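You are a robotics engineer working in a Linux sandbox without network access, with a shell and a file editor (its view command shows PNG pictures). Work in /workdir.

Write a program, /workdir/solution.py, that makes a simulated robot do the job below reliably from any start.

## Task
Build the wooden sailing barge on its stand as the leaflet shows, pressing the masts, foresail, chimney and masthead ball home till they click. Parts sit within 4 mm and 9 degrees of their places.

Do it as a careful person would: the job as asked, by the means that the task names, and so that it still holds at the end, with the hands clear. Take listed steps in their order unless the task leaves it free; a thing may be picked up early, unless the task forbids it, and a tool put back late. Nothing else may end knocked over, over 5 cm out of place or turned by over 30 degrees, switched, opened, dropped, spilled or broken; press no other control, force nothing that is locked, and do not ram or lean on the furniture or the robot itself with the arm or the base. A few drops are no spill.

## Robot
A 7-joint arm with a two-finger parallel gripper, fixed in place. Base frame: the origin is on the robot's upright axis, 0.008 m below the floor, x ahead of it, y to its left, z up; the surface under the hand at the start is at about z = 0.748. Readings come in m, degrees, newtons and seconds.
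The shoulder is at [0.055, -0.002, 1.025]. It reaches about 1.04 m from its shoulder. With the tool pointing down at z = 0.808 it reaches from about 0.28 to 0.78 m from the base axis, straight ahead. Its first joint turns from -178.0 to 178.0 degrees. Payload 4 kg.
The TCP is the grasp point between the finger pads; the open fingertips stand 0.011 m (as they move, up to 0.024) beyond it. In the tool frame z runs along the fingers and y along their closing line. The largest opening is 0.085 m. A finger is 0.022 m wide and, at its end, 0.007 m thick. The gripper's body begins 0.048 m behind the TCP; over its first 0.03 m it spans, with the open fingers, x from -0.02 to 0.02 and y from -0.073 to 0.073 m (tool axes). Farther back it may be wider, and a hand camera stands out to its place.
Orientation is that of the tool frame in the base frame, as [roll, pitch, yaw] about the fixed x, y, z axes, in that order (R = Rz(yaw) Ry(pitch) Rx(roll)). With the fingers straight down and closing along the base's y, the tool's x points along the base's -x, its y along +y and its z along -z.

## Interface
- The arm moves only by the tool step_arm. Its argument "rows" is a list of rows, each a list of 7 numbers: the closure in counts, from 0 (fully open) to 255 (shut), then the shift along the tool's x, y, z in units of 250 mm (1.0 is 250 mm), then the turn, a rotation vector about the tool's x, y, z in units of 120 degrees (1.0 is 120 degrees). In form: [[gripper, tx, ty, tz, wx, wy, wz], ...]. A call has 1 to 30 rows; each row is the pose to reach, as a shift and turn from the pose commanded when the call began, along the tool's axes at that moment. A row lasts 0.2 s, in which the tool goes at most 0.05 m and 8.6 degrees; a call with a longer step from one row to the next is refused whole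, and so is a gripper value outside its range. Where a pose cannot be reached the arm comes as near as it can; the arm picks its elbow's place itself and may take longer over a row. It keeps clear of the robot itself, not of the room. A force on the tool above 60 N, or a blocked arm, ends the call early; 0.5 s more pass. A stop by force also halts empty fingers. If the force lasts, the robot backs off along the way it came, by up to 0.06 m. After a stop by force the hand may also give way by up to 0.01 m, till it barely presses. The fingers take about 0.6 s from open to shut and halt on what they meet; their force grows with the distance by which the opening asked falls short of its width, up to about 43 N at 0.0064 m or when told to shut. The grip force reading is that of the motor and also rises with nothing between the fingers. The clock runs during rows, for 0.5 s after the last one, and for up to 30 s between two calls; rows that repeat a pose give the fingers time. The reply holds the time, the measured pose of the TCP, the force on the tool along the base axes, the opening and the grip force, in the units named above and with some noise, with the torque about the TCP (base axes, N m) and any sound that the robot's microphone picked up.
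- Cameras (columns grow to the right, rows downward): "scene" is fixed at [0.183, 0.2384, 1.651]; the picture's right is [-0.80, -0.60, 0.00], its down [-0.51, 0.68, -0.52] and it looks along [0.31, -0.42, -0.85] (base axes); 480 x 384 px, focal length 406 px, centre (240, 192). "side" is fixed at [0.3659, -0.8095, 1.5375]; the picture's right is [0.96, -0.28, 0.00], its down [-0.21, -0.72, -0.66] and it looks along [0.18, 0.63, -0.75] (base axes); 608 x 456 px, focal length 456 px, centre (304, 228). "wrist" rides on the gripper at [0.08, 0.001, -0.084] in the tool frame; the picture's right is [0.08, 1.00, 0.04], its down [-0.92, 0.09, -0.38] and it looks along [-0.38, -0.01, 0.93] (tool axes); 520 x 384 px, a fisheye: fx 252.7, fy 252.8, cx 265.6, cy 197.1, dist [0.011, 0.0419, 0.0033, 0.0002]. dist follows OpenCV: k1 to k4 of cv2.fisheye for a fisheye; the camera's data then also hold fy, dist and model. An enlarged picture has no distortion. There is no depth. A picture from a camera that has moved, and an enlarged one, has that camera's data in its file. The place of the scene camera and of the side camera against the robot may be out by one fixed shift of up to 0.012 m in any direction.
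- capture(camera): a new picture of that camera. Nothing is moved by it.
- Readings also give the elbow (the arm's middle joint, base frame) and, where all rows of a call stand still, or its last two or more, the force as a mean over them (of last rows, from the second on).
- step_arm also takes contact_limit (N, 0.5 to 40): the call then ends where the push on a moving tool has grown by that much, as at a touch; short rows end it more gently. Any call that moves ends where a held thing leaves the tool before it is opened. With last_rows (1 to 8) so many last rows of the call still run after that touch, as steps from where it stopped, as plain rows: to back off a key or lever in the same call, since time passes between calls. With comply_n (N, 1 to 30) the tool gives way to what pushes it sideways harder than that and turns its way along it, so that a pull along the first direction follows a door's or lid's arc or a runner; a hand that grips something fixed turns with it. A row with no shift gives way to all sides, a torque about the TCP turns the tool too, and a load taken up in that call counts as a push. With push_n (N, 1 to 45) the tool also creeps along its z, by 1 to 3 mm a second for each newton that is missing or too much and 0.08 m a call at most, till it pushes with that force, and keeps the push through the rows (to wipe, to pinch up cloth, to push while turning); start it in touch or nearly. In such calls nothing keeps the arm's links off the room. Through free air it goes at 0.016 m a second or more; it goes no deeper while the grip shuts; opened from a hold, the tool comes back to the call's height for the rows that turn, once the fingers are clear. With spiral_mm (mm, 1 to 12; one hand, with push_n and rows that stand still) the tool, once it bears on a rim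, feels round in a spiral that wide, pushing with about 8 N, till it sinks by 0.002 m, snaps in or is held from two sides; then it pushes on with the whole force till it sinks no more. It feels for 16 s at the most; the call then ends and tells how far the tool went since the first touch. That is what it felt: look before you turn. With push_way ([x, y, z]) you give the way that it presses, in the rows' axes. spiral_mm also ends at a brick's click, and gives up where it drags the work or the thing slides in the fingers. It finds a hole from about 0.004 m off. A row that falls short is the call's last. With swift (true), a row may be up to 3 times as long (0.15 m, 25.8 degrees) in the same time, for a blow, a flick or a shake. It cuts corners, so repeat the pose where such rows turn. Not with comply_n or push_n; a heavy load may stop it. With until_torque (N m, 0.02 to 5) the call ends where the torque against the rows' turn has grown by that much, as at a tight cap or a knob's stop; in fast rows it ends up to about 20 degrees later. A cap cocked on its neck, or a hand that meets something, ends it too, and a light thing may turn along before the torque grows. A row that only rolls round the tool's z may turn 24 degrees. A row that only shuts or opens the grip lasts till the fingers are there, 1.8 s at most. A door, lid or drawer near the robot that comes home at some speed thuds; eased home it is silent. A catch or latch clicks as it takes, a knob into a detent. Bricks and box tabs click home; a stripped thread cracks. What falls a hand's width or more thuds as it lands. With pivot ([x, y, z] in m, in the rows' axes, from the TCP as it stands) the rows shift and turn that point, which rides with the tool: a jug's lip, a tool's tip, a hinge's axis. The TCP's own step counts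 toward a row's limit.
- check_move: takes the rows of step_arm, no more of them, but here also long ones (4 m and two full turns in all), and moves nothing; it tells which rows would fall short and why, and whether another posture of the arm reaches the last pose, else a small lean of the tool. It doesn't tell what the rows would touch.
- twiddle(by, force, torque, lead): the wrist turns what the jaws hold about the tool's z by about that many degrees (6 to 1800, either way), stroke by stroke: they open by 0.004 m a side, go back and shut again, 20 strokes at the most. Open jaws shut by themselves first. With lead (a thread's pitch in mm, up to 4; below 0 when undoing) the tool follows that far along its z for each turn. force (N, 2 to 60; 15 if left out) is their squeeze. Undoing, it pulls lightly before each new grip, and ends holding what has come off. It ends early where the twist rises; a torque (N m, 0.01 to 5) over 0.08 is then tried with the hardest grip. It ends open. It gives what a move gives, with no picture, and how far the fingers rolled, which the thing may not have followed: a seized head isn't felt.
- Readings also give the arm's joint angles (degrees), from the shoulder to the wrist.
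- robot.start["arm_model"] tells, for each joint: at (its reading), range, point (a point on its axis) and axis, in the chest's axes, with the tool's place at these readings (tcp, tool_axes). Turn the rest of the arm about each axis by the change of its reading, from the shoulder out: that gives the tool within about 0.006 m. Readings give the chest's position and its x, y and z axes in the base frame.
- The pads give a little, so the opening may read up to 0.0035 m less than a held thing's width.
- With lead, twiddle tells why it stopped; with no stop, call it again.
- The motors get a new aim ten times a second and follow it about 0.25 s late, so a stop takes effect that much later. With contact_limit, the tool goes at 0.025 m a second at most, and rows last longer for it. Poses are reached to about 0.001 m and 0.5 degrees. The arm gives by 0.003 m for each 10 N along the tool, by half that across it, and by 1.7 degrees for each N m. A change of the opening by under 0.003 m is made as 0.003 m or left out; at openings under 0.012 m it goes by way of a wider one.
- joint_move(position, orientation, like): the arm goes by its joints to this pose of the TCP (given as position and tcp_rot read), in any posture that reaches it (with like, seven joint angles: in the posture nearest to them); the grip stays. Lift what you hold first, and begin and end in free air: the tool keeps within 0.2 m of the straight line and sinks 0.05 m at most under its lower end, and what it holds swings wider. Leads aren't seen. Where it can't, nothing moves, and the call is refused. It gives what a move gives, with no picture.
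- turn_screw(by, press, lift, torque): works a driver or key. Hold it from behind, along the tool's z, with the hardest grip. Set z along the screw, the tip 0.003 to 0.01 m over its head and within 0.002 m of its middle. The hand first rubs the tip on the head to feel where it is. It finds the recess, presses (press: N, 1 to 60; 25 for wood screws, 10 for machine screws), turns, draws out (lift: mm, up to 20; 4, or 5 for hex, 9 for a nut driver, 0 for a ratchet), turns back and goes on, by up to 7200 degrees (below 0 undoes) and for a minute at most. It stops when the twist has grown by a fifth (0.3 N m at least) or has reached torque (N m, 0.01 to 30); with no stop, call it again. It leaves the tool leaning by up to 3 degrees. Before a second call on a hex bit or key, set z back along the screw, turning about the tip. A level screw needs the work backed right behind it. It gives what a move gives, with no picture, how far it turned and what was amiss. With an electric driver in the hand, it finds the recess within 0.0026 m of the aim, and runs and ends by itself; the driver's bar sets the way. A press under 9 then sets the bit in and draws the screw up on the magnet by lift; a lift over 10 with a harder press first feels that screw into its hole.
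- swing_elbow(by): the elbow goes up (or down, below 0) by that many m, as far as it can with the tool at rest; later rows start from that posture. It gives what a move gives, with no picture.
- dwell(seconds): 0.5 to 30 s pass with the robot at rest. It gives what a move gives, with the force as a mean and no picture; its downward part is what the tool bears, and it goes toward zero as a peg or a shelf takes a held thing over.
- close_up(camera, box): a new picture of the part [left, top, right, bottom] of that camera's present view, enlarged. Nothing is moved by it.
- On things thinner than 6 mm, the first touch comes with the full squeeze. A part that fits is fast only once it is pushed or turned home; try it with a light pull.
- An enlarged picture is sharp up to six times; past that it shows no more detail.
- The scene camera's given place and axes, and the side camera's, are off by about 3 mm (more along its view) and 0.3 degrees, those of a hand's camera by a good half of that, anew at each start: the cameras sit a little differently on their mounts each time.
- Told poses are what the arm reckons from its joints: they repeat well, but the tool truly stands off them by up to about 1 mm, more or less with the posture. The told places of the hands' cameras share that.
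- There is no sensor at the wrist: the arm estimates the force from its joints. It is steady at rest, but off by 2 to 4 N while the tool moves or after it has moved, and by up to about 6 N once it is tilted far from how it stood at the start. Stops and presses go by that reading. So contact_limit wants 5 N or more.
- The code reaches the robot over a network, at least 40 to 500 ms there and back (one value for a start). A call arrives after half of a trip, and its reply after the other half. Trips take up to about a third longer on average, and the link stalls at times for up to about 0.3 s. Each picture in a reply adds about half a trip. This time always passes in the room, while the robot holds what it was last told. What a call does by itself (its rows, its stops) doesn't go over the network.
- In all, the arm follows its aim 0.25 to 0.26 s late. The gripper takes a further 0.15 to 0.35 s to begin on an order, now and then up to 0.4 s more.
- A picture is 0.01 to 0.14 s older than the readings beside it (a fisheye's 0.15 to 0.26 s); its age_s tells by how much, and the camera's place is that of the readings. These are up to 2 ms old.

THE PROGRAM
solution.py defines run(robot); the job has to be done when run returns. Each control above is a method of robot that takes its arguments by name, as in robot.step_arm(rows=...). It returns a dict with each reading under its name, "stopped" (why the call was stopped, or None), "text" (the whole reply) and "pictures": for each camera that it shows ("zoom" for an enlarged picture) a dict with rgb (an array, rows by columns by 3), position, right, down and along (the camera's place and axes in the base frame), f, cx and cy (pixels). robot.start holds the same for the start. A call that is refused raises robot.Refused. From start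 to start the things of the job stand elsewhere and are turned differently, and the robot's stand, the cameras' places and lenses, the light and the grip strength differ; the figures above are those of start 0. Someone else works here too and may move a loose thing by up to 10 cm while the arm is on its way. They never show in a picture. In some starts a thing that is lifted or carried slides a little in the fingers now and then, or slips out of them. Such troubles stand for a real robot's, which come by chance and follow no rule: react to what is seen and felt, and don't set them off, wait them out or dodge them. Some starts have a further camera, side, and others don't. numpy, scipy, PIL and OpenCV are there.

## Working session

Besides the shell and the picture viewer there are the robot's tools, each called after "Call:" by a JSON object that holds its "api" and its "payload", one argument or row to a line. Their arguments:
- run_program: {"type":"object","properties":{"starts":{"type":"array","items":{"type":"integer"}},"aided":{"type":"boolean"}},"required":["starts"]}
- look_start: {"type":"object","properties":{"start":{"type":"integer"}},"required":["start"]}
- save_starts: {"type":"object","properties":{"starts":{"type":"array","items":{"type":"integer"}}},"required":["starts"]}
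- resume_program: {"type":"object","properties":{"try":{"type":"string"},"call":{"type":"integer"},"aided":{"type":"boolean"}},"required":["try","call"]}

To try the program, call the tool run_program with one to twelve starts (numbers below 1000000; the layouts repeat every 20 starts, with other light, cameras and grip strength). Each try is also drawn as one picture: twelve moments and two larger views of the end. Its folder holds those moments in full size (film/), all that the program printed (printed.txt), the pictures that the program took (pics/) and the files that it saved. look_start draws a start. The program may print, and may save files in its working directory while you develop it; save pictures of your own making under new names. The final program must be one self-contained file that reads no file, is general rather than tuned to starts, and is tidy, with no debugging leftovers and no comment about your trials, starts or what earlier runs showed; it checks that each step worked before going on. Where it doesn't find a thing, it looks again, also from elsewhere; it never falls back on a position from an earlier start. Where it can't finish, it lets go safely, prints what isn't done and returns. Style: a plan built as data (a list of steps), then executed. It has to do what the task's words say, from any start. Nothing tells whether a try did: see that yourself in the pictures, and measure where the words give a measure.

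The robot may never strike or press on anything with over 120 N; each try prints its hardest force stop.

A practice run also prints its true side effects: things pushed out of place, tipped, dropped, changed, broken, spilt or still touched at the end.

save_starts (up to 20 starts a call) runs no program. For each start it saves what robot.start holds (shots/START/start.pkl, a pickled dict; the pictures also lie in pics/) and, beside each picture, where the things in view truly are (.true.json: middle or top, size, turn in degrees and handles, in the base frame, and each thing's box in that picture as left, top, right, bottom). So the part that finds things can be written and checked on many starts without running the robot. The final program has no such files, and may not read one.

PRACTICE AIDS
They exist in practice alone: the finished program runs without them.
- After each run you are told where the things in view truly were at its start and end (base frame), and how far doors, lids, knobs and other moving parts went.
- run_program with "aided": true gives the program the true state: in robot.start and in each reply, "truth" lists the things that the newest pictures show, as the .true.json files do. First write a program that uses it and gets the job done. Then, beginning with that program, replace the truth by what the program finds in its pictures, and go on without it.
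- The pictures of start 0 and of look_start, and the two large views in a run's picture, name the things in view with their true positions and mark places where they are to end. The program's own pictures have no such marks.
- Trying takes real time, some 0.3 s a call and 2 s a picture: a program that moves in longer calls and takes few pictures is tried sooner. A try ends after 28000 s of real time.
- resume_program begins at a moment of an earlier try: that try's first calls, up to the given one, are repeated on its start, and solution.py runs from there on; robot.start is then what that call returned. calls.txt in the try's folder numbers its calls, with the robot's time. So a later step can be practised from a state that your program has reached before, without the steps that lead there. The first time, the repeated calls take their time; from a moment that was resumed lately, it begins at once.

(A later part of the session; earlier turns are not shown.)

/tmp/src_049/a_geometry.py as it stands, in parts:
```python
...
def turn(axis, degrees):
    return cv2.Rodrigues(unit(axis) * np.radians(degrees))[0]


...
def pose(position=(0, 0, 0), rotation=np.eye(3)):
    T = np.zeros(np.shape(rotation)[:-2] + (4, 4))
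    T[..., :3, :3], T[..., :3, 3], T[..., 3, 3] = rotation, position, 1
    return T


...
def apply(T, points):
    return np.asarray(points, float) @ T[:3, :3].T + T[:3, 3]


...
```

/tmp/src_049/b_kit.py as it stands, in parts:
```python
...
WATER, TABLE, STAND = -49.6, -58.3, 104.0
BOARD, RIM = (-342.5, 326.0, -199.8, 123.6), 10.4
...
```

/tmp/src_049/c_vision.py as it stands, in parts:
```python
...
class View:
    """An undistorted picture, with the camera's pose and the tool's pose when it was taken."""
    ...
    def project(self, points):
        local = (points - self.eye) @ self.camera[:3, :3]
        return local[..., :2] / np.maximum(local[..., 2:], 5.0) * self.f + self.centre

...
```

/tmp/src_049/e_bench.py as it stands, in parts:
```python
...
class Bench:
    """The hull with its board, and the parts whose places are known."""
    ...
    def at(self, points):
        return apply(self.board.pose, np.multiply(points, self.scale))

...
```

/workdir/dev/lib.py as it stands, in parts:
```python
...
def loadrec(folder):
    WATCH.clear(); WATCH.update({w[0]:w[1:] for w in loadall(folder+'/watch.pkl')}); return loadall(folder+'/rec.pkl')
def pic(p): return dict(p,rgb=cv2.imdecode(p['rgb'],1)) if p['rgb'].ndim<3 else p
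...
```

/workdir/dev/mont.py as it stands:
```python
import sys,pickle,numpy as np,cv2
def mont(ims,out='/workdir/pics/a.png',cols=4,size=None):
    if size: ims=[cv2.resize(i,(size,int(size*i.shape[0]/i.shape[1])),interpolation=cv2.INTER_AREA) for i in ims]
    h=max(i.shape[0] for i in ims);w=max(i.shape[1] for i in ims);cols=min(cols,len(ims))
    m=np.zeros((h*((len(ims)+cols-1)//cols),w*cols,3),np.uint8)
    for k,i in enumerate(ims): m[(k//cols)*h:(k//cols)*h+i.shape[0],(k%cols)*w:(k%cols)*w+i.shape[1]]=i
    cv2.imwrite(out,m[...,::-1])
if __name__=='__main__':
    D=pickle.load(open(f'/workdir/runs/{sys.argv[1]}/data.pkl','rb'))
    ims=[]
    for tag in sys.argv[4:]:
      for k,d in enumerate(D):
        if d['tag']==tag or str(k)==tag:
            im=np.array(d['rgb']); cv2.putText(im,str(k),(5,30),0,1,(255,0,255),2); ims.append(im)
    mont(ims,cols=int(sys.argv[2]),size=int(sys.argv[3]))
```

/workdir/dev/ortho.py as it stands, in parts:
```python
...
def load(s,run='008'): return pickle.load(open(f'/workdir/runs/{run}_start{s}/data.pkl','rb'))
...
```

View /workdir/runs/049_start163/film.png

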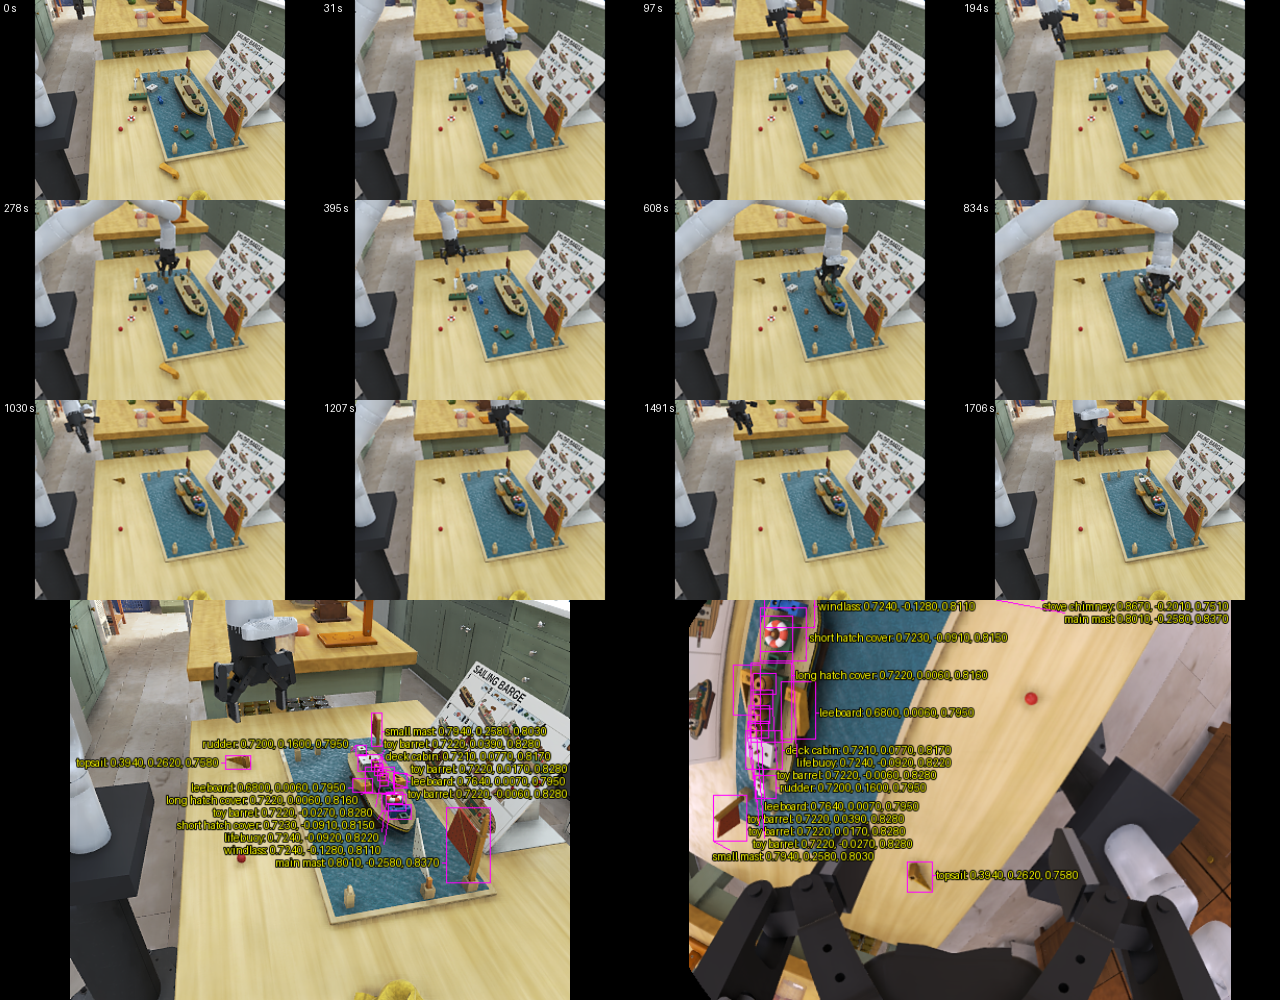

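```bash
cd /workdir && sed -n 695,712p runs/049_start163/log.txt | cut -c1-220; sed -n 866,880p runs/049_start163/log.txt | cut -c1-200; cat dev/show.py; grep -n "BOARD\b\|^HOLDERS\|^TABLE\|WATER" src/b_kit.py | head
```

```text
amiss? barrel 1 0.47/0.84/0.7 0.52/0.86/1.1
  #458 close_up scene
watch [ 0.03 -0.07 -0.19]
hold chimney [0.85, 0.3] [129, 60] 0.72 slid [ 0.92  0.12 -0.93] turned [-0.06 -0.07 -0.72] vs truth 
line_up [-1.1   0.48 12.37] 0.85
  #459 step_arm 3 {'contact_limit': 8} t 888.10 [708.8  96.4 879.6] F [0.2, 0.2, -1.0] op 0.0 j [58, 82, 51, 68, 37, 61, -123] stopped in row 1: the held thing left the tool; the commanded pose is now the measured one
TROUBLE chimney it slipped out of the fingers
  #460 swing_elbow 0 {'by': 0.3} t 890.40 [708.8  95.9 880.2] F [-0.5, -1.9, -1.0] op 0.0 j [42, 73, 13, 67, 72, 81, -138] out of reach, approached as far as the arm can: row 1
  #461 step_arm 12  t 893.50 [686.6 125.1 902.8] F [1.0, -0.3, -1.4] op 0.0 j [19, 45, -12, 76, 47, 58, -113] mean force: [0.73, -0.45, -1.43]
  #462 close_up wrist
  #463 step_arm 6  t 895.60 [674.5 122.5 897.2] F [0.9, -1.2, -1.1] op 0.0 j [26, 40, -1, 91, 57, 42, -134] mean force: [0.82, -0.84, -1.2]
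  #464 close_up wrist
search home chimney [0.06 0.05 0.06]
  #465 step_arm 19  t 900.50 [ 658.5   75.9 1025.3] F [0.4, -0.7, -0.5] op 0.0 j [-10, 38, -35, 63, 24, 75, -21] mean force: [0.45, -0.67, -0.66]
  #466 close_up wrist
  #467 swing_elbow 0 {'by': 0.3} t 902.50 [ 658.6   76.4 1025.6] F [0.3, -1.7, -1.1] op 0.0 j [2, 35, -10, 63, 7, 72, -11] out of reach, approached as far as the arm can: row 1
  #468 step_arm 6  t 904.40 [ 709.1  101.7 1025.2] F [0.4, -0.9, -1.2] op 0.0 j [5, 44, -9, 46, 7, 81, -12] mean force: [0.44, -0.9, -0.8]
  #469 close_up wrist
  #613 step_arm 30  t 1159.70 [ 376.8 -384.8 1002.9] F [0.4, -0.8, -0.6] op 0.0 j [-53, 36, 20, 71, -32, 90, 76] mean force: [0.33, -0.92, -0.34]
  #614 close_up wrist
  #615 close_up wrist
search chimney 0.57 [195. 144. -51.] 86 ; missing []
  #616 step_arm 3  t 1162.30 [ 376.8 -384.8 1003. ] F [0.5, -0.8, -0.5] op 85.2 j [-53, 36, 20, 71, -32, 90, 76] mean force: [0.5, -0.95, -0.43]
  #617 step_arm 27  t 1168.50 [ 812.9 -153.3  829.4] F [1.0, -1.0, -2.0] op 85.2 j [0, 63, 33, 50, -35, 54, -25] mean force: [1.15, -0.9, -2.02]
  #618 close_up wrist
recognise chimney 1 score 0.86 moved [ 0.11 -0.27  0.  ] axis 0.2 up [0.96 0.26 0.06] other 0.00 vs truth 
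TROUBLE chimney there is no room for the fingers beside it
  #619 swing_elbow 0 {'by': 0.3} t 1176.80 [ 812.9 -153.1  829.9] F [1.5, -1.2, -1.1] op 85.2 j [-7, 61, 11, 49, -11, 50, -36] out of reach, approached as far as the arm can: row 1
  #620 step_arm 5  t 1178.50 [ 814.9 -152.   829.8] F [1.6, -1.1, -0.7] op 85.2 j [-8, 61, 11, 49, -12, 51, -38] mean force: [1.19, -1.13, -0.68]
  #621 close_up wrist
recognise chimney 1 score 0.88 moved [-0.32 -0.47  0.  ] axis 0.1 up [0.96 0.26 0.06] other 0.00 vs truth 
TROUBLE chimney there is no room for the fingers beside it
  #622 step_arm 18  t 1189.10 [ 659.7   -4.  1083. ] F [0.4, -0.4, -0.2] op 85.2 j [1, 33, 3, 55, -1, 82, 0] mean force: [0.77, -0.72, -0.15]
# show.py run from to [cols] [size]  : overlays of SHOW records with call numbers in range
exec(open('/workdir/dev/lib.py').read())
d='/workdir/runs/'+sys.argv[1]; T,k,m=pickle.load(open(d+'/cal.pkl','rb')); b=Bench(T,k); rec=loadrec(d)
S=[]; f=open(d+'/show.pkl','rb')
while True:
    try: S.append(pickle.load(f))
    except Exception: break
a,e=int(sys.argv[2]),int(sys.argv[3]); V=recviews(rec,m,range(a,e+1)); ims=[]
for n,v in V.items():
    im=v.rgb.copy(); t=str(n)
    for tag,no,vs,name,P,score,parts in S:
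        if vs[0]==n or (tag=='hold' and n in vs): draw(b.shapes[name],P,v,im,most=300,r=14); t+=' %s %.2f'%(tag[:5],score)
    cv2.putText(im,t,(4,26),0,.9,(0,0,0),5); cv2.putText(im,t,(4,26),0,.9,(255,255,255),2); ims.append(im)
mont(ims,cols=int(sys.argv[4]) if len(sys.argv)>4 else 4,size=int(sys.argv[5]) if len(sys.argv)>5 else 330)
5:WATER, TABLE, STAND = -49.6, -58.3, 104.0
6:BOARD, RIM = (-342.5, 326.0, -199.8, 123.6), 10.4
7:HOLDERS = {"main mast": (303, 76.7, 21.7), "foresail": (303, -9.5, 19.7), "small mast": (-243, 76.7, 19.7)}
34:    pieces = [prism("wood", oblong(*BOARD), TABLE, WATER), prism("wood", oblong(-STAND, STAND, -46, 46), WATER, -40)]
35:    pieces += [prism("wood", square(side, x, y), WATER, WATER + 23) for x, y, side in HOLDERS.values()]
36:    pieces.append(prism("wood", square(7.7, -243), WATER, WATER + 30))
38:        pieces += [prism("wood", square(16, x, y), WATER, WATER + 34),
39:                   peg(square, 6.75, 3.3, x + offset, y, WATER + 34, WATER + 52, 2.8)]
40:    return pieces + [mouth(oblong(*np.add(BOARD, (RIM, -RIM, RIM, -RIM))), WATER)]
```

```bash
cd /workdir && python3 dev/show.py 049_start163 612 622 2 480
```

```text
(no output)
```

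View /workdir/pics/a.png

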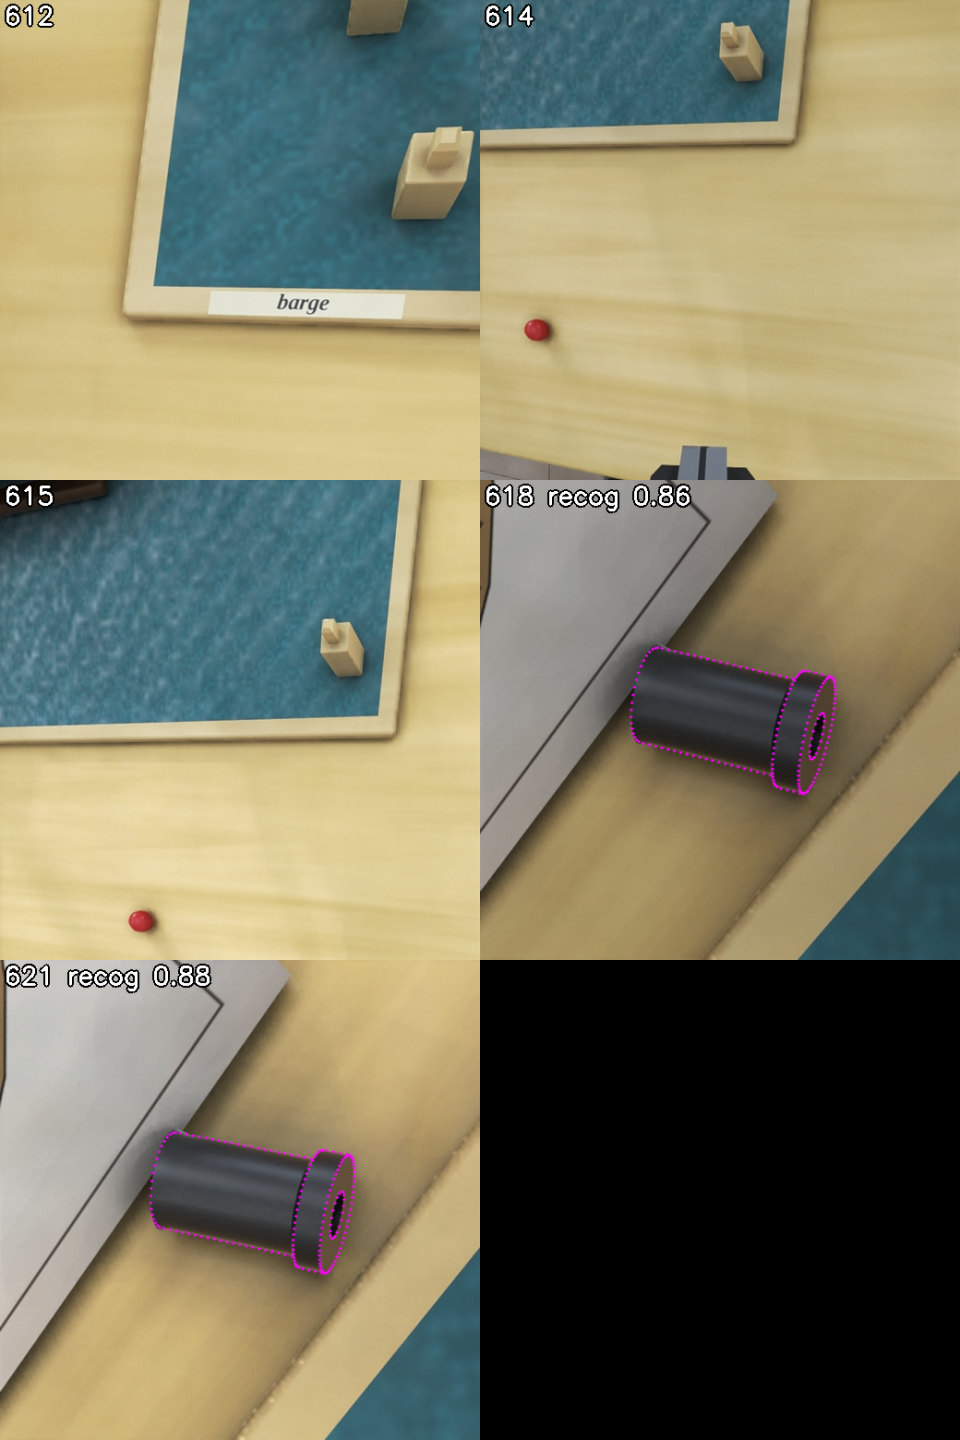

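```bash
cd /workdir && ls runs/*/cal.pkl | wc -l; ls runs/*/rec.pkl | wc -l; ls runs/*/rec.pkl | tr '\n' ' ' | sed 's/runs\///g; s/\/rec.pkl//g'; cat src/c_vision.py | sed -n 1,70p; cat src/i_survey.py | sed -n 1,105p
```

```text
146
39
011_start3 028_start105 029_start105 030_start105 031_start105 032_start105 033_start105 034_start105 036_start105 041_start105 043_start131 045_start122 045_start124 045_start131 047_start146 047_start147 047_start148 047_start149 047_start150 047_start151 047_start152 047_start153 047_start154 047_start155 047_start156 047_start157 048_start151 049_start147 049_start148 049_start158 049_start159 049_start160 049_start161 049_start162 049_start163 049_start164 049_start165 049_start168 049_start174 # ---------------------------------------------------------------- pictures and edge fitting

Match = namedtuple("Match", "index normal offset strength rising miss")


def camera_pose(picture):
    axes = np.array([picture["right"], picture["down"], picture["along"]], float).T
    return pose(np.array(picture["position"]) * 1000, Rotation.from_matrix(axes).as_matrix())


class View:
    """An undistorted picture, with the camera's pose and the tool's pose when it was taken."""

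    def __init__(self, picture, tool, mount=np.eye(4)):
        self.told, self.tool = camera_pose(picture), tool
        self.remount(mount)
        self.f = picture["f"]
        self.centre = np.array([picture["cx"], picture["cy"]]) - 0.5
        self.rgb = np.asarray(picture["rgb"])
        self.size = np.array(self.rgb.shape[1::-1])
        self.smooth = cv2.GaussianBlur(self.rgb.astype(np.float32), (0, 0), 1.0)
        self.covered = np.zeros(self.rgb.shape[:2], np.uint8)

    def remount(self, mount):
        """Corrects the camera's told pose by a small motion in the tool's frame."""
        self.camera = self.tool @ mount @ inverse(self.tool) @ self.told
        self.eye = self.camera[:3, 3]

    def project(self, points):
        local = (points - self.eye) @ self.camera[:3, :3]
        return local[..., :2] / np.maximum(local[..., 2:], 5.0) * self.f + self.centre

    def rays(self, pixels):
        flat = (np.asarray(pixels, float) - self.centre) / self.f
        return unit(np.concatenate([flat, np.ones_like(flat[..., :1])], -1) @ self.camera[:3, :3].T)

    def on_level(self, pixels, z):
        rays = self.rays(pixels)
        return self.eye + rays * (z - self.eye[2]) / np.minimum(rays[..., 2:], -0.02)

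    def zoom_at(self, point):
        """Pixels per millimetre at a point."""
        return self.f / max((point - self.eye) @ self.camera[:3, 2], 5.0)

    def shows(self, pixels, border=4):
        inside = ((pixels > border) & (pixels < self.size - 1 - border)).all(-1)
        return inside & (self.pick(self.covered, pixels) == 0)

    def pick(self, image, pixels):
        at = np.clip(np.rint(pixels).astype(int), 0, self.size - 1)
        return image[at[..., 1], at[..., 0]]

    def paint(self, mask, solids, grow=0):
        for corners in solids:
            outline = cv2.convexHull(np.rint(self.project(corners)).astype(np.int32))
            cv2.fillConvexPoly(mask, outline, 1)
            if grow:
                cv2.polylines(mask, [outline], True, 1, 2 * int(grow) + 1)
        return mask


def in_sight(points, view, blockers):
    """Which points lie in the picture, and behind none of the blockers (pairs of shape and pose)."""
    keep = view.shows(view.project(points))
    sight = unit(points - view.eye)
    for other, at in blockers:
        offset = apply(at, other.middle) - view.eye
        test = keep & (offset @ offset - (sight @ offset) ** 2 < other.radius ** 2)
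        if test.any():
            keep[test] = ~other.hides(apply(inverse(at), points[test]), apply(inverse(at), view.eye))
# ---------------------------------------------------------------- finding the hull

# Place along the hull, line of sight in the hull's axes, and spin of the hand.
HULL_VIEWS = [(90, (0.6, 0.3, -1), 90), (-90, (-0.3, 0.3, -1), 90), (0, (0, 0.8, -1), 0), (30, (0, 0, -1), 0),
              (-90, (-0.6, 0.3, -1), -90), (90, (0.3, 0.3, -1), -90)]


def find_hull(hand):
    """Finds the board in a fixed camera, then measures the hull closely with the hand's camera."""
    hand.jump(hand.from_polar(np.r_[hand.polar(hand.aim)[:3], 0, 0, 0])[0])
    level = hand.shoulder[2] - 275
    cameras = [name for name in ("scene", "side") if name in hand.robot.start["pictures"]]
    for bearing, camera in itertools.product((None, 70, -70), cameras):
        if bearing is not None:
            hand.jump(hand.from_polar([bearing, 350, level + 330, 0, 0, 0])[0])
        score, T = find_board(View(hand.robot.capture(camera=camera)["pictures"][camera], np.eye(4)), level)
        if score < 0.25:
            continue
        hand.bench = Bench(shifted(T, 20 * Z), 1.0)
        views = [hand.look(T[:3, 3], 190, 380, spin=0)]
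        support, T = place_level(hand.bench.hull.shape, T, views[0], range(-30, 31, 10))
        if support > 0.45:
            break
    else:
        raise Trouble("the hull is not to be seen")
    hand.bench, scale = Bench(T, 1.0), 1.0
    hand.bench.expect_masts()
    for x, sight, spin in HULL_VIEWS:
        views.append(hand.look(apply(T, (x, 0, 0)), 85, 230, T[:3, :3] @ sight, spin))
        if len(views) in (2, len(HULL_VIEWS) + 1):
            T, scale, hand.mount = measure_hull(views, T, scale, hand.mount)
    hand.bench = Bench(T, scale)
    hand.bench.expect_masts()


def measure_scene_camera(hand):
    """Finds the fixed camera's true place by the measured hull, with the arm drawn back."""
    hull = hand.bench.hull
    hand.travel(hand.rest())
    picture = hand.close_up("scene", camera_pose(hand.robot.start["pictures"]["scene"]), hull.pose[:3, 3], 190)
    view = View(picture, np.eye(4))
    _, T = place_level(hull.shape, hull.pose, view)
    T = fit_pose(hull.shape, T, [view], trust(8, 0.3), anchor=hull.pose, most=1500)
    LOG('scene camera', edge_support(hull.shape, T, [view]), T[:3, 3] - hull.pose[:3, 3], turn_vector((hull.pose @ inverse(T))[:3, :3]))  # DEV
    if edge_support(hull.shape, T, [view]) > LIKELY:
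        hand.scene_mount = hull.pose @ inverse(T)


def find_boat_again(hand):
    """The board lies loose on the table and the boat on the board: finds both, and returns a view of the boat."""
    bench = hand.bench
    hull, board, blockers = bench.hull, bench.board, bench.blockers(bench.hull, bench.board)
    wide = hand.look(hull.pose[:3, 3], 370, 380, spin=0)
    support, T = place_level(board.shape, board.pose, wide, blockers=bench.blockers(board))
    LOG('refind board', support, (inverse(board.pose) @ T)[:3, 3], apart(T, board.pose)[1])  # DEV
    if support > LIKELY and np.greater(apart(T, board.pose), (4, 1)).any():
        board.pose = T
    whole = hand.zoom(hull.pose[:3, 3], 220)
    _, T = place_level(hull.shape, hull.pose, whole, blockers=blockers)
    views = [hand.look(apply(T, (x, 0, 0)), 80, 260, T[:3, :3] @ (0, 0.4, -1), 0) for x in (-110, 110)]
    blockers = [(shape, T @ inverse(hull.pose) @ at) for shape, at in blockers]
    T = fit_pose(hull.shape, T, views, trust((9, 9, 0.03), (0.03, 0.03, 3)), most=1500, blockers=blockers)
    LOG('refind hull', edge_support(hull.shape, T, views, blockers), (inverse(hull.pose) @ T)[:3, 3], apart(T, hull.pose)[1])  # DEV
    if edge_support(hull.shape, T, views, blockers) < LIKELY:
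        raise Trouble("the hull is not where it was")
    motion = T @ inverse(hull.pose)
    for thing in bench.boat():
        thing.pose = motion @ thing.pose
    return whole


def is_amiss(bench, part, views):
    """Whether pictures show the place where a part was seated, but not the part.

    One that has clicked is fast, and one that bears loose parts is in its place as long as they are.
    """
    borne = [other.seated_by for other in bench.boat()[1:] if other.seated_by.host == part.name]
    if part.seated_by.clicks or not all(step.clicks for step in borne):
        return False
    shape, blockers = part.shape, bench.blockers(part, bench.board)

    def is_open(view):
        dots = shape.dots[shape.visible_dots(apply(inverse(part.pose), view.eye))]
        return in_sight(apply(part.pose, dots), view, blockers).mean() > 0.4

    views = list(filter(is_open, views))
    fits = [fit_pose(shape, part.pose, views, trust(reach / 2, 2), (reach, 1.2, 0.6), blockers=blockers) for reach in (1.5, 4)]
    if views: LOG('amiss?', part.name, len(views), *['%.2f/%.2f/%.1f' % (edge_support(shape, T, views, blockers), colour_support(shape, T, views, blockers), apart(T, part.pose)[0]) for T in fits])  # DEV
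    return bool(views) and all(max(apart(T, part.pose)) > 4.5 or agreement(shape, T, views, blockers) < 0.38 for T in fits)


def look_over(hand):
    """Finds the boat again and sees whether its parts are still on their seats; those that are not are due again."""
    bench = hand.bench
    whole = find_boat_again(hand)
    if bench.missing():
        return
    for part in sorted(bench.boat()[1:], key=lambda part: -part.pose[2, 3]):
        if is_amiss(bench, part, [whole]):
            sights = [bench.hull.pose[:3, :3] @ (0, slope, -1) for slope in (0.2, 0.8)]
            if is_amiss(bench, part, [hand.look(part.middle(), 70, 230, sight) for sight in sights]):
                LOG('GONE', part.name); print('GONE', part.name)  # DEV
                bench.forget(part)
```

```bash
cd /workdir && cat > /tmp/leaf.py <<'E'
exec(open('/workdir/dev/lib.py').read())
def first(folder):
    return pickle.load(open(folder+'/rec.pkl','rb'))
y0,sl,x0,x1,H=map(float,sys.argv[1:6])
ims=[]
for run in sys.argv[6:]:
    d=glob.glob('/workdir/runs/04[79]_start'+run)[-1]; T,k,m=pickle.load(open(d+'/cal.pkl','rb')); b=Bench(T,k); r=first(d)[2]
    print(run,k,list(r['pictures']))
    for cam in('scene','side'):
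        if cam not in r['pictures']: continue
        v=View(pic(r['pictures'][cam]),np.eye(4))
        c=b.at([(x0,y0,TABLE),(x1,y0,TABLE),(x1,y0+sl*H,TABLE+H),(x0,y0+sl*H,TABLE+H)])
        u=v.project(c); lo=u.min(0)-25; hi=u.max(0)+25; s=450/(hi-lo).max(); M=np.array([[s,0,-s*lo[0]],[0,s,-s*lo[1]]])
        im=cv2.warpAffine(v.rgb,M,(450,450),flags=cv2.INTER_CUBIC)
        cv2.polylines(im,[np.int32((u-lo)*s)],True,(255,0,255),1)
        bd=v.project(b.at([(BOARD[0],BOARD[3],WATER),(BOARD[1],BOARD[3],WATER)]))
        cv2.polylines(im,[np.int32((bd-lo)*s)],False,(255,0,0),1)
        cv2.putText(im,run+cam,(4,20),0,.6,(255,255,0),2); ims.append(im)
mont(ims,cols=3,size=450)
E
python3 /tmp/leaf.py 140 0.3 -230 265 300 163 158 159 160 161 162
```

```text
163 0.9873968346217952 ['scene', 'wrist', 'side']
158 1.038655345229811 ['scene', 'wrist', 'side']
159 0.9717211345535325 ['scene', 'wrist', 'side']
160 0.9936438447651936 ['scene', 'wrist', 'side']
161 1.0172182793883648 ['scene', 'wrist', 'side']
162 0.9816179266597118 ['scene', 'wrist', 'side']
```

View /workdir/pics/a.png

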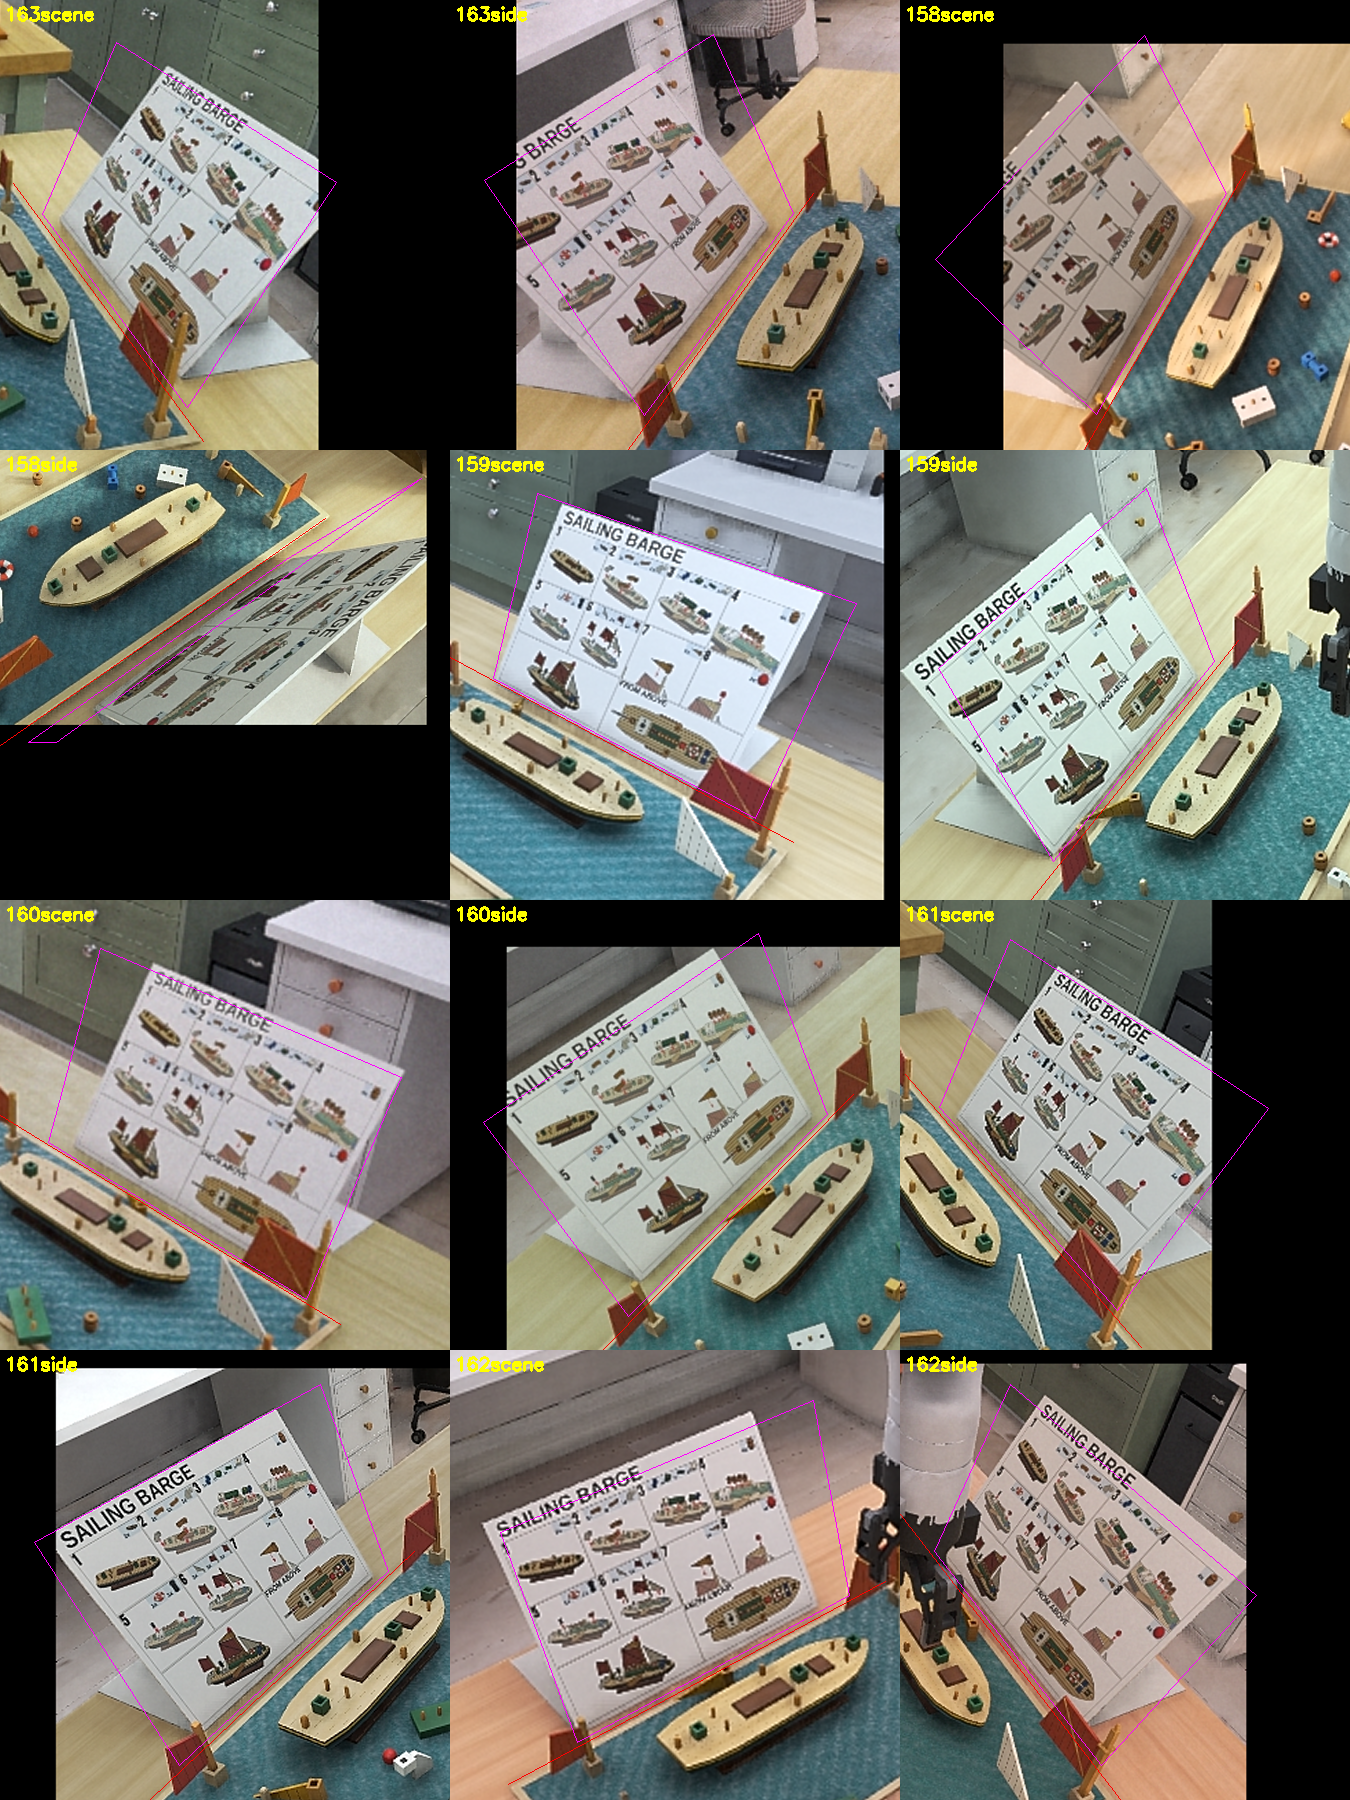

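```bash
cd /workdir && cat > /tmp/leaf2.py <<'E'
exec(open('/workdir/dev/lib.py').read())
from scipy.optimize import least_squares
def first(folder): return pickle.load(open(folder+'/rec.pkl','rb'))
y0,sl,x0,x1,H=140,0.3,-230,265,300
# corners BL,BR,TR,TL in montage px, tile origin
P={'162':{'scene':((450,1350),{1:(818,1610),2:(752,1412),3:(483,1521)}),'side':((900,1350),{0:(944,1553),1:(1093,1720),2:(1246,1562),3:(1046,1396)})},
   '160':{'scene':((0,900),{0:(74,1145),2:(405,1070),3:(153,963)}),'side':((450,900),{0:(628,1286),1:(810,1116),2:(712,948)})},
   '159':{'scene':((450,450),{0:(497,677),2:(823,592),3:(561,505)}),'side':((900,450),{0:(1050,855),1:(1197,678),2:(1088,513),3:(903,665)})},
   '161':{'scene':((900,900),{0:(957,1116),1:(1103,1281),3:(1058,967)}),'side':((0,1350),{0:(175,1740),1:(368,1583),2:(277,1410),3:(54,1531)})},
   '163':{'scene':((0,0),{0:(60,221),1:(182,376),3:(167,66)}),'side':((450,0),{1:(767,225),2:(655,52),0:(630,388)})}}
for run,cams in P.items():
    d=glob.glob('/workdir/runs/04[79]_start'+run)[-1]; T,k,m=pickle.load(open(d+'/cal.pkl','rb')); b=Bench(T,k); r=first(d)[2]
    obs=[]
    for cam,(o,pts) in cams.items():
        v=View(pic(r['pictures'][cam]),np.eye(4))
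        c=b.at([(x0,y0,TABLE),(x1,y0,TABLE),(x1,y0+sl*H,TABLE+H),(x0,y0+sl*H,TABLE+H)])
        u=v.project(c); lo=u.min(0)-25; hi=u.max(0)+25; s=450/(hi-lo).max()
        for i,q in pts.items(): obs.append((v,i,(np.array(q)-o)/s+lo))
    def res(p):
        x,y,yaw,w,L,lean=p
        c=apply(T@pose((x,y,TABLE*k+2),turn(Z,yaw)@turn(X,-lean)),np.array([(-w/2,0,0),(w/2,0,0),(w/2,0,L),(-w/2,0,L)]))
        return np.concatenate([v.project(c[i])-q for v,i,q in obs])
    f=least_squares(res,[10,160,0,420,300,25]); print(run,round(k,3),f.x,abs(f.fun).max().round(1), 'y/k',(f.x[1]/k).round(1))
E
python3 /tmp/leaf2.py; cat src/f_spot.py | sed -n 1,120p
```

```text
162 0.982 [ -9.15 158.23   0.46 414.55 297.43  26.34] 4.2 y/k 161.2
160 0.994 [ 21.2  165.24  -0.91 428.04 300.66  26.93] 2.1 y/k 166.3
159 0.972 [ -8.5  142.08   0.01 415.96 301.13  28.78] 3.7 y/k 146.2
161 1.017 [ 13.39 164.56  -2.38 410.15 297.25  23.9 ] 7.0 y/k 161.8
163 0.987 [  7.35 167.29  -0.86 405.87 303.94  26.17] 4.1 y/k 169.4
# ---------------------------------------------------------------- telling the parts in pictures

# Ranges of hue, saturation and brightness.
COLOURS = {
    "red": ((-25, 19), (0.5, 1), (0.1, 1)),
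    "orange": ((-12, 30), (0.45, 1), (0.1, 1)),
    "rust": ((-20, 25), (0.35, 1), (0.1, 1)),
    "wood": ((11, 50), (0.3, 1), (0.12, 1)),
    "ochre": ((19, 58), (0.4, 1), (0.12, 1)),
    "green": ((75, 168), (0.17, 1), (0.08, 1)),
    "blue": ((205, 255), (0.35, 1), (0.08, 1)),
    "white": ((-60, 300), (0, 0.28), (0.35, 1)),
    "black": ((-60, 300), (0, 0.4), (0, 0.38)),
}
SURE, LIKELY = 0.65, 0.42

Blob = namedtuple("Blob", "mask middle radius")


def likeness(rgb, colour):
    """How well pixels pass for one of the kit's colours, from 0 to 1."""
    if colour == "striped":
        return np.maximum(likeness(rgb, "orange"), likeness(rgb, "white"))
    hsv = cv2.cvtColor(np.float32(rgb).reshape(1, -1, 3) / 255, cv2.COLOR_RGB2HSV).reshape(np.shape(rgb))
    hsv[..., 0] = (hsv[..., 0] + 60) % 360 - 60
    low, high = np.transpose(COLOURS[colour])
    return np.clip(1 + np.minimum(hsv - low, high - hsv) / (10, 0.12, 0.1), 0, 1).prod(-1)


def colour_support(shape, T, views, blockers=()):
    """The share of a shape's visible skin that has the right colour in the pictures."""
    found = [np.zeros(1)]
    for view in views:
        eye = apply(inverse(T), view.eye)
        index = np.flatnonzero((unit(eye - shape.skin) * shape.normals).sum(1) > 0.4)
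        index = index[::len(index) // 150 + 1]
        index = index[~shape.hides(shape.skin[index], eye) & in_sight(apply(T, shape.skin[index]), view, blockers)]
        rgb = view.pick(view.smooth, view.project(apply(T, shape.skin[index])))
        found += [likeness(rgb[shape.colours[index] == colour], colour) for colour in set(shape.colours[index])]
    return float(np.concatenate(found).mean())


def agreement(shape, T, views, blockers=()):
    return edge_support(shape, T, views, blockers) * min(1.0, 0.3 + colour_support(shape, T, views, blockers))


def buried(shape, T, blockers):
    """The share of a shape's top and sides that would lie within other things."""
    inner = apply(T, (shape.skin - 2 * shape.normals)[shape.normals @ T[2, :3] > -0.5][::5])
    return sum(other.contains(apply(inverse(at), inner)).mean() for other, at in blockers)


def alike(name, T):
    """All the poses in which a part looks the same as in this one; for a round part, the first has its y level."""
    if KIT[name].turns == ROUND and abs(T[2, 2]) < 0.9:
        T = T @ pose(rotation=turn(Z, np.degrees(np.arctan2(T[2, 1], T[2, 0]))))
    return np.array([T @ pose(rotation=turn(Z, 360 * k / KIT[name].turns)) for k in range(KIT[name].turns)])


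@functools.lru_cache(maxsize=None)
def balanced_corners(name):
    """A part's corners as seen from its centre of mass."""
    shape = Shape(KIT[name].pieces)
    grid = shape.middle + np.stack(np.meshgrid(*[np.linspace(-0.5, 0.5, 30)] * 3), -1).reshape(-1, 3) * np.ptp(shape.corners, 0)
    return shape.corners - (grid[shape.contains(grid)].mean(0) if shape.walls else shape.middle)


def topples_to(name, up):
    """Which direction of a part ends upwards, when it is let go on a level top with the given one upwards."""
    corners = balanced_corners(name)
    for _ in range(400):
        foot = corners[(corners @ up).argmin()]
        up = unit(up + 0.015 * unit(foot - foot @ up * up))
    return up


@functools.lru_cache(maxsize=None)
def rest_turns(name):
    """The rotations in which a part can lie on a level top, the steadiest first."""
    if KIT[name].pieces[0].kind == "ring":
        return [np.eye(3)]
    corners, stands, rests = balanced_corners(name), [], []
    for face in np.unique(ConvexHull(corners).equations.round(4), axis=0):
        rotation = turn_onto(-face[:3], Z)
        lying = corners @ rotation.T
        foot = cv2.convexHull(np.float32(lying[lying[:, 2] < lying[:, 2].min() + 0.2, :2]))
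        stands.append((cv2.pointPolygonTest(foot, (0, 0), True), rotation))
    for margin, rotation in sorted(stands, key=lambda stand: -stand[0]):
        turns = alike(name, pose(rotation=rotation))[:, :3, :3]
        if margin > -0.4 and all(angle(turns[:, 2], rest[2]).min() > 20 for rest in rests):
            rests.append(turns[0])
    return rests[:3] if KIT[name].turns == ROUND else rests


def yaw_span(name, rest):
    """Over how many degrees a lying part has to be turned before it looks the same again."""
    return 360 / KIT[name].turns if abs(rest[2, 2]) > 0.99 else 360


def find_blobs(bench, view, known, within=None):
    """Masks round the clear edges that belong neither to the board nor to a known thing."""
    zoom = view.zoom_at(view.on_level(view.size / 2, bench.water))
    ground = view.on_level(np.indices(view.size).T, bench.water)
    tones = cv2.cvtColor(view.smooth, cv2.COLOR_RGB2HSV)
    outside = bench.off_board(ground)
    afloat = outside < -RIM
    sample = tones[afloat & is_water(view.smooth)]
    hue, saturation, _ = np.median(sample, 0) if len(sample) else (0, np.inf, 0)
    water = afloat & (abs(tones[..., 0] - hue) < 9) & (tones[..., 1] > 0.6 * saturation)
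    disc = cv2.getStructuringElement(cv2.MORPH_ELLIPSE, (2 * int(1.5 * zoom) + 1,) * 2)
    explained = cv2.erode(np.uint8(water), disc) | view.covered | np.uint8(~bench.in_bounds(ground))
    for inset, z in ((0, TABLE), (0, WATER), (RIM, WATER)):
        rim = oblong(*np.add(BOARD, (inset, -inset, inset, -inset)))
        rim = np.linspace(rim, np.roll(rim, -1, 0), 30, axis=1).reshape(-1, 2)
        cv2.polylines(explained, [np.int32(view.project(bench.at(at_height(rim, z))))], True, 1, int(4.5 * zoom))
    for thing in known:
        view.paint(explained, [apply(thing.pose, solid) for solid in thing.shape.solids[thing is bench.board:]], 2.5 * zoom)
    edges = (cv2.Canny(np.uint8(view.smooth), 25, 55, L2gradient=True) > 0) & (explained == 0)
    if within is not None:
        edges &= within
```

```bash
cd /workdir && cat src/f_spot.py | sed -n 120,228p; grep -n "in_bounds\|leaflet" src/*.py dev/*.py | cut -c1-170
```

```text
        edges &= within
    near, across_rim = (cv2.dilate(np.uint8(edges), disc, iterations=steps) for steps in (2, 7))
    count, labels = cv2.connectedComponents(near | across_rim & (abs(outside + RIM / 2) < RIM))
    pixels, owners = np.argwhere(edges)[:, ::-1], labels[edges]
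    blobs = []
    for label in np.flatnonzero(np.bincount(owners, minlength=count) > 25 * zoom):
        outline = cv2.convexHull(np.int32(pixels[owners == label]))
        middle, radius = cv2.minEnclosingCircle(outline)
        if min(cv2.minAreaRect(outline)[1]) > 5.5 * zoom:
            mask = cv2.dilate(cv2.fillConvexPoly(np.zeros_like(explained), outline, 1), disc) > 0
            blobs.append(Blob(mask, view.on_level(middle, bench.water + 8), radius / zoom))
    return blobs


def guesses(bench, chart, blob, name):
    """Rough poses in which a part may lie with its middle in a blob, the likeliest first."""
    view, shape = chart.view, bench.shapes[name]
    zoom = view.zoom_at(blob.middle)
    stride = max(2, int(1.7 * zoom))
    mask = blob.mask[::stride, ::stride]
    tones, counts = np.unique(shape.colours, return_counts=True)
    tinted = mask * likeness(view.smooth[::stride, ::stride], tones[counts.argmax()].replace("striped", "orange"))
    if blob.radius < 0.5 * shape.radius or tinted.sum() * (stride / zoom) ** 2 < 4 * shape.radius:
        return []
    width = int(min(shape.radius, 20) * 1.4 * zoom / stride)
    count, groups = cv2.connectedComponents(np.uint8(mask & (cv2.blur(tinted, (width, width)) > 0.1)))
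    found = []
    for group, rest in itertools.product(range(1, count), rest_turns(name)):
        pixels = np.argwhere(groups == group)[:, ::-1] * stride
        spot = view.on_level(pixels.mean(0), bench.water)
        places = view.on_level(pixels, spot[2] - bench.height(spot) - ((shape.corners - shape.middle) @ rest[2]).min())
        middle = places.mean(0)
        turns = [turn(Z, yaw) @ rest for yaw in np.arange(0, yaw_span(name, rest), np.clip(330 / shape.radius, 5, 15))]
        trials = foremost([best_shift([chart], shape, pose(middle - R @ shape.middle, R), places - middle) for R in turns])
        found += trials[:1] + [trial for trial in trials if apart(trial[1], trials[0][1])[1] > 40][:1]
    found = [(score * min(1.0, 0.4 + colour_support(shape, T, [view])), T) for score, T in found]
    return [T for score, T in foremost(found, 5) if score > 0.35]


def leaned(charts, shape, T):
    """The tilted pose near a rough one that suits some pictures best."""
    tilts = Rotation.from_rotvec(list(itertools.product(range(-18, 19, 9), range(-18, 19, 9), (-5, 0, 5))), degrees=True)
    middle, rises = apply(T, shape.middle), (0,) if len(charts) == 1 else (-5, 0, 5)
    shifts = np.concatenate([level_shifts(9, 1.5) + rise * Z for rise in rises])
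    return foremost([best_shift(charts, shape, turned_about(T, middle, tilt), shifts) for tilt in tilts.as_matrix()])[0][1]


def showing(views, shape, T):
    """The pictures that show most of a shape."""
    return [view for view in views if view.shows(view.project(apply(T, shape.cloud))).mean() > 0.65]


def fit_lying(bench, name, T, views, blockers):
    """Fits a loose part so that it rests on the board or the table, level unless leaning fits better."""
    shape = bench.shapes[name]
    views = showing(views, shape, T)[:3]
    if not views:
        return Thing(name, shape, T)

    def settled(T, tilt):
        for reaches in ((3.0, 2.0), (1.5, 0.8)):
            sight = apply(T, shape.middle) - views[0].eye
            T = shifted(T, -sight / sight[2] * bench.height(apply(T, shape.cloud)).min())
            T = fit_pose(shape, T, views, trust((10, 10, 0.1 + tilt / 15), (tilt, tilt, 15)), reaches, blockers=blockers)
        afloat = abs(bench.height(apply(T, shape.cloud)).min())
        return Thing(name, shape, T, agreement(shape, T, views, blockers) - 0.02 * afloat - buried(shape, T, blockers))

    ups = np.concatenate([alike(name, pose(rotation=rest))[:, 2, :3] for rest in rest_turns(name)]) @ T[:3, :3].T
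    level = settled(turned_about(T, apply(T, shape.middle), turn_onto(ups[ups[:, 2].argmax()], Z)), 0.2)
    leaning = settled(fit_pose(shape, T, views, trust(8, 12), (4.0, 3.0), blockers=blockers), 10)
    on_edge = abs(bench.off_board(leaning.cloud())).min() < 2
    leaning.score -= 0.02 if on_edge else 0.06
    return max(level, leaning, key=lambda part: part.score)


def overlap(a, b):
    """The larger share of either thing that lies in the other's place, seen from above."""
    if np.linalg.norm(a.middle() - b.middle()) > a.shape.radius + b.shape.radius:
        return 0.0
    clouds = [a.cloud()[:, :2], b.cloud()[:, :2]]
    return max((cKDTree(one).query(other)[0] < 2).mean() for one, other in (clouds, clouds[::-1]))


def explain(bench, chart, blob, names, known, views, depth=3):
    """Every likely reading of a blob as a part, and of what is left of it beside the best reading."""
    blockers = [(thing.shape, thing.pose) for thing in known]
    rough = [(name, T) for name in names for T in guesses(bench, chart, blob, name)]
    parts = [fit_lying(bench, name, T, views, blockers) for name, T in rough]
    if all(part.score < SURE + 0.1 for part in parts):
        for name, T in [rough[k] for k in np.argsort([-part.score for part in parts])[:6]]:
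            parts.append(fit_lying(bench, name, leaned([chart], bench.shapes[name], T), views, blockers))
    parts = sorted((part for part in parts if part.score > LIKELY), key=lambda part: -part.score)
    if parts and depth and blob.radius > 15:
        known = known + parts[:1]
        for rest in find_blobs(bench, chart.view, known, blob.mask):
            parts += explain(bench, chart, rest, names, known, views, depth - 1)
    return parts


def choose_readings(parts, names):
    """The best readings that do not contradict each other, each name at most as often as it is listed."""
    found, wanted = [], list(names)
    for part in sorted(parts, key=lambda part: -part.score):
        if part.name in wanted and all(overlap(part, other) < 0.5 for other in found):
            wanted.remove(part.name)
            found.append(part)
    return found


src/a_geometry.py:1:"""Builds the wooden sailing barge on its stand, in the order of the leaflet.
src/e_bench.py:37:        self.leaflet = self.at([(x, 140 + 0.3 * h, TABLE + h) for x in range(-230, 265, 12) for h in range(0, 305, 12)])
src/e_bench.py:50:    def in_bounds(self, points):
src/e_bench.py:51:        """Whether points are over the board or the table close round it, on this side of the leaflet."""
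src/e_bench.py:65:        fixtures = [self.leaflet, apply(self.board.pose, self.board.shape.dots)]
src/f_spot.py:111:    explained = cv2.erode(np.uint8(water), disc) | view.covered | np.uint8(~bench.in_bounds(ground))
```

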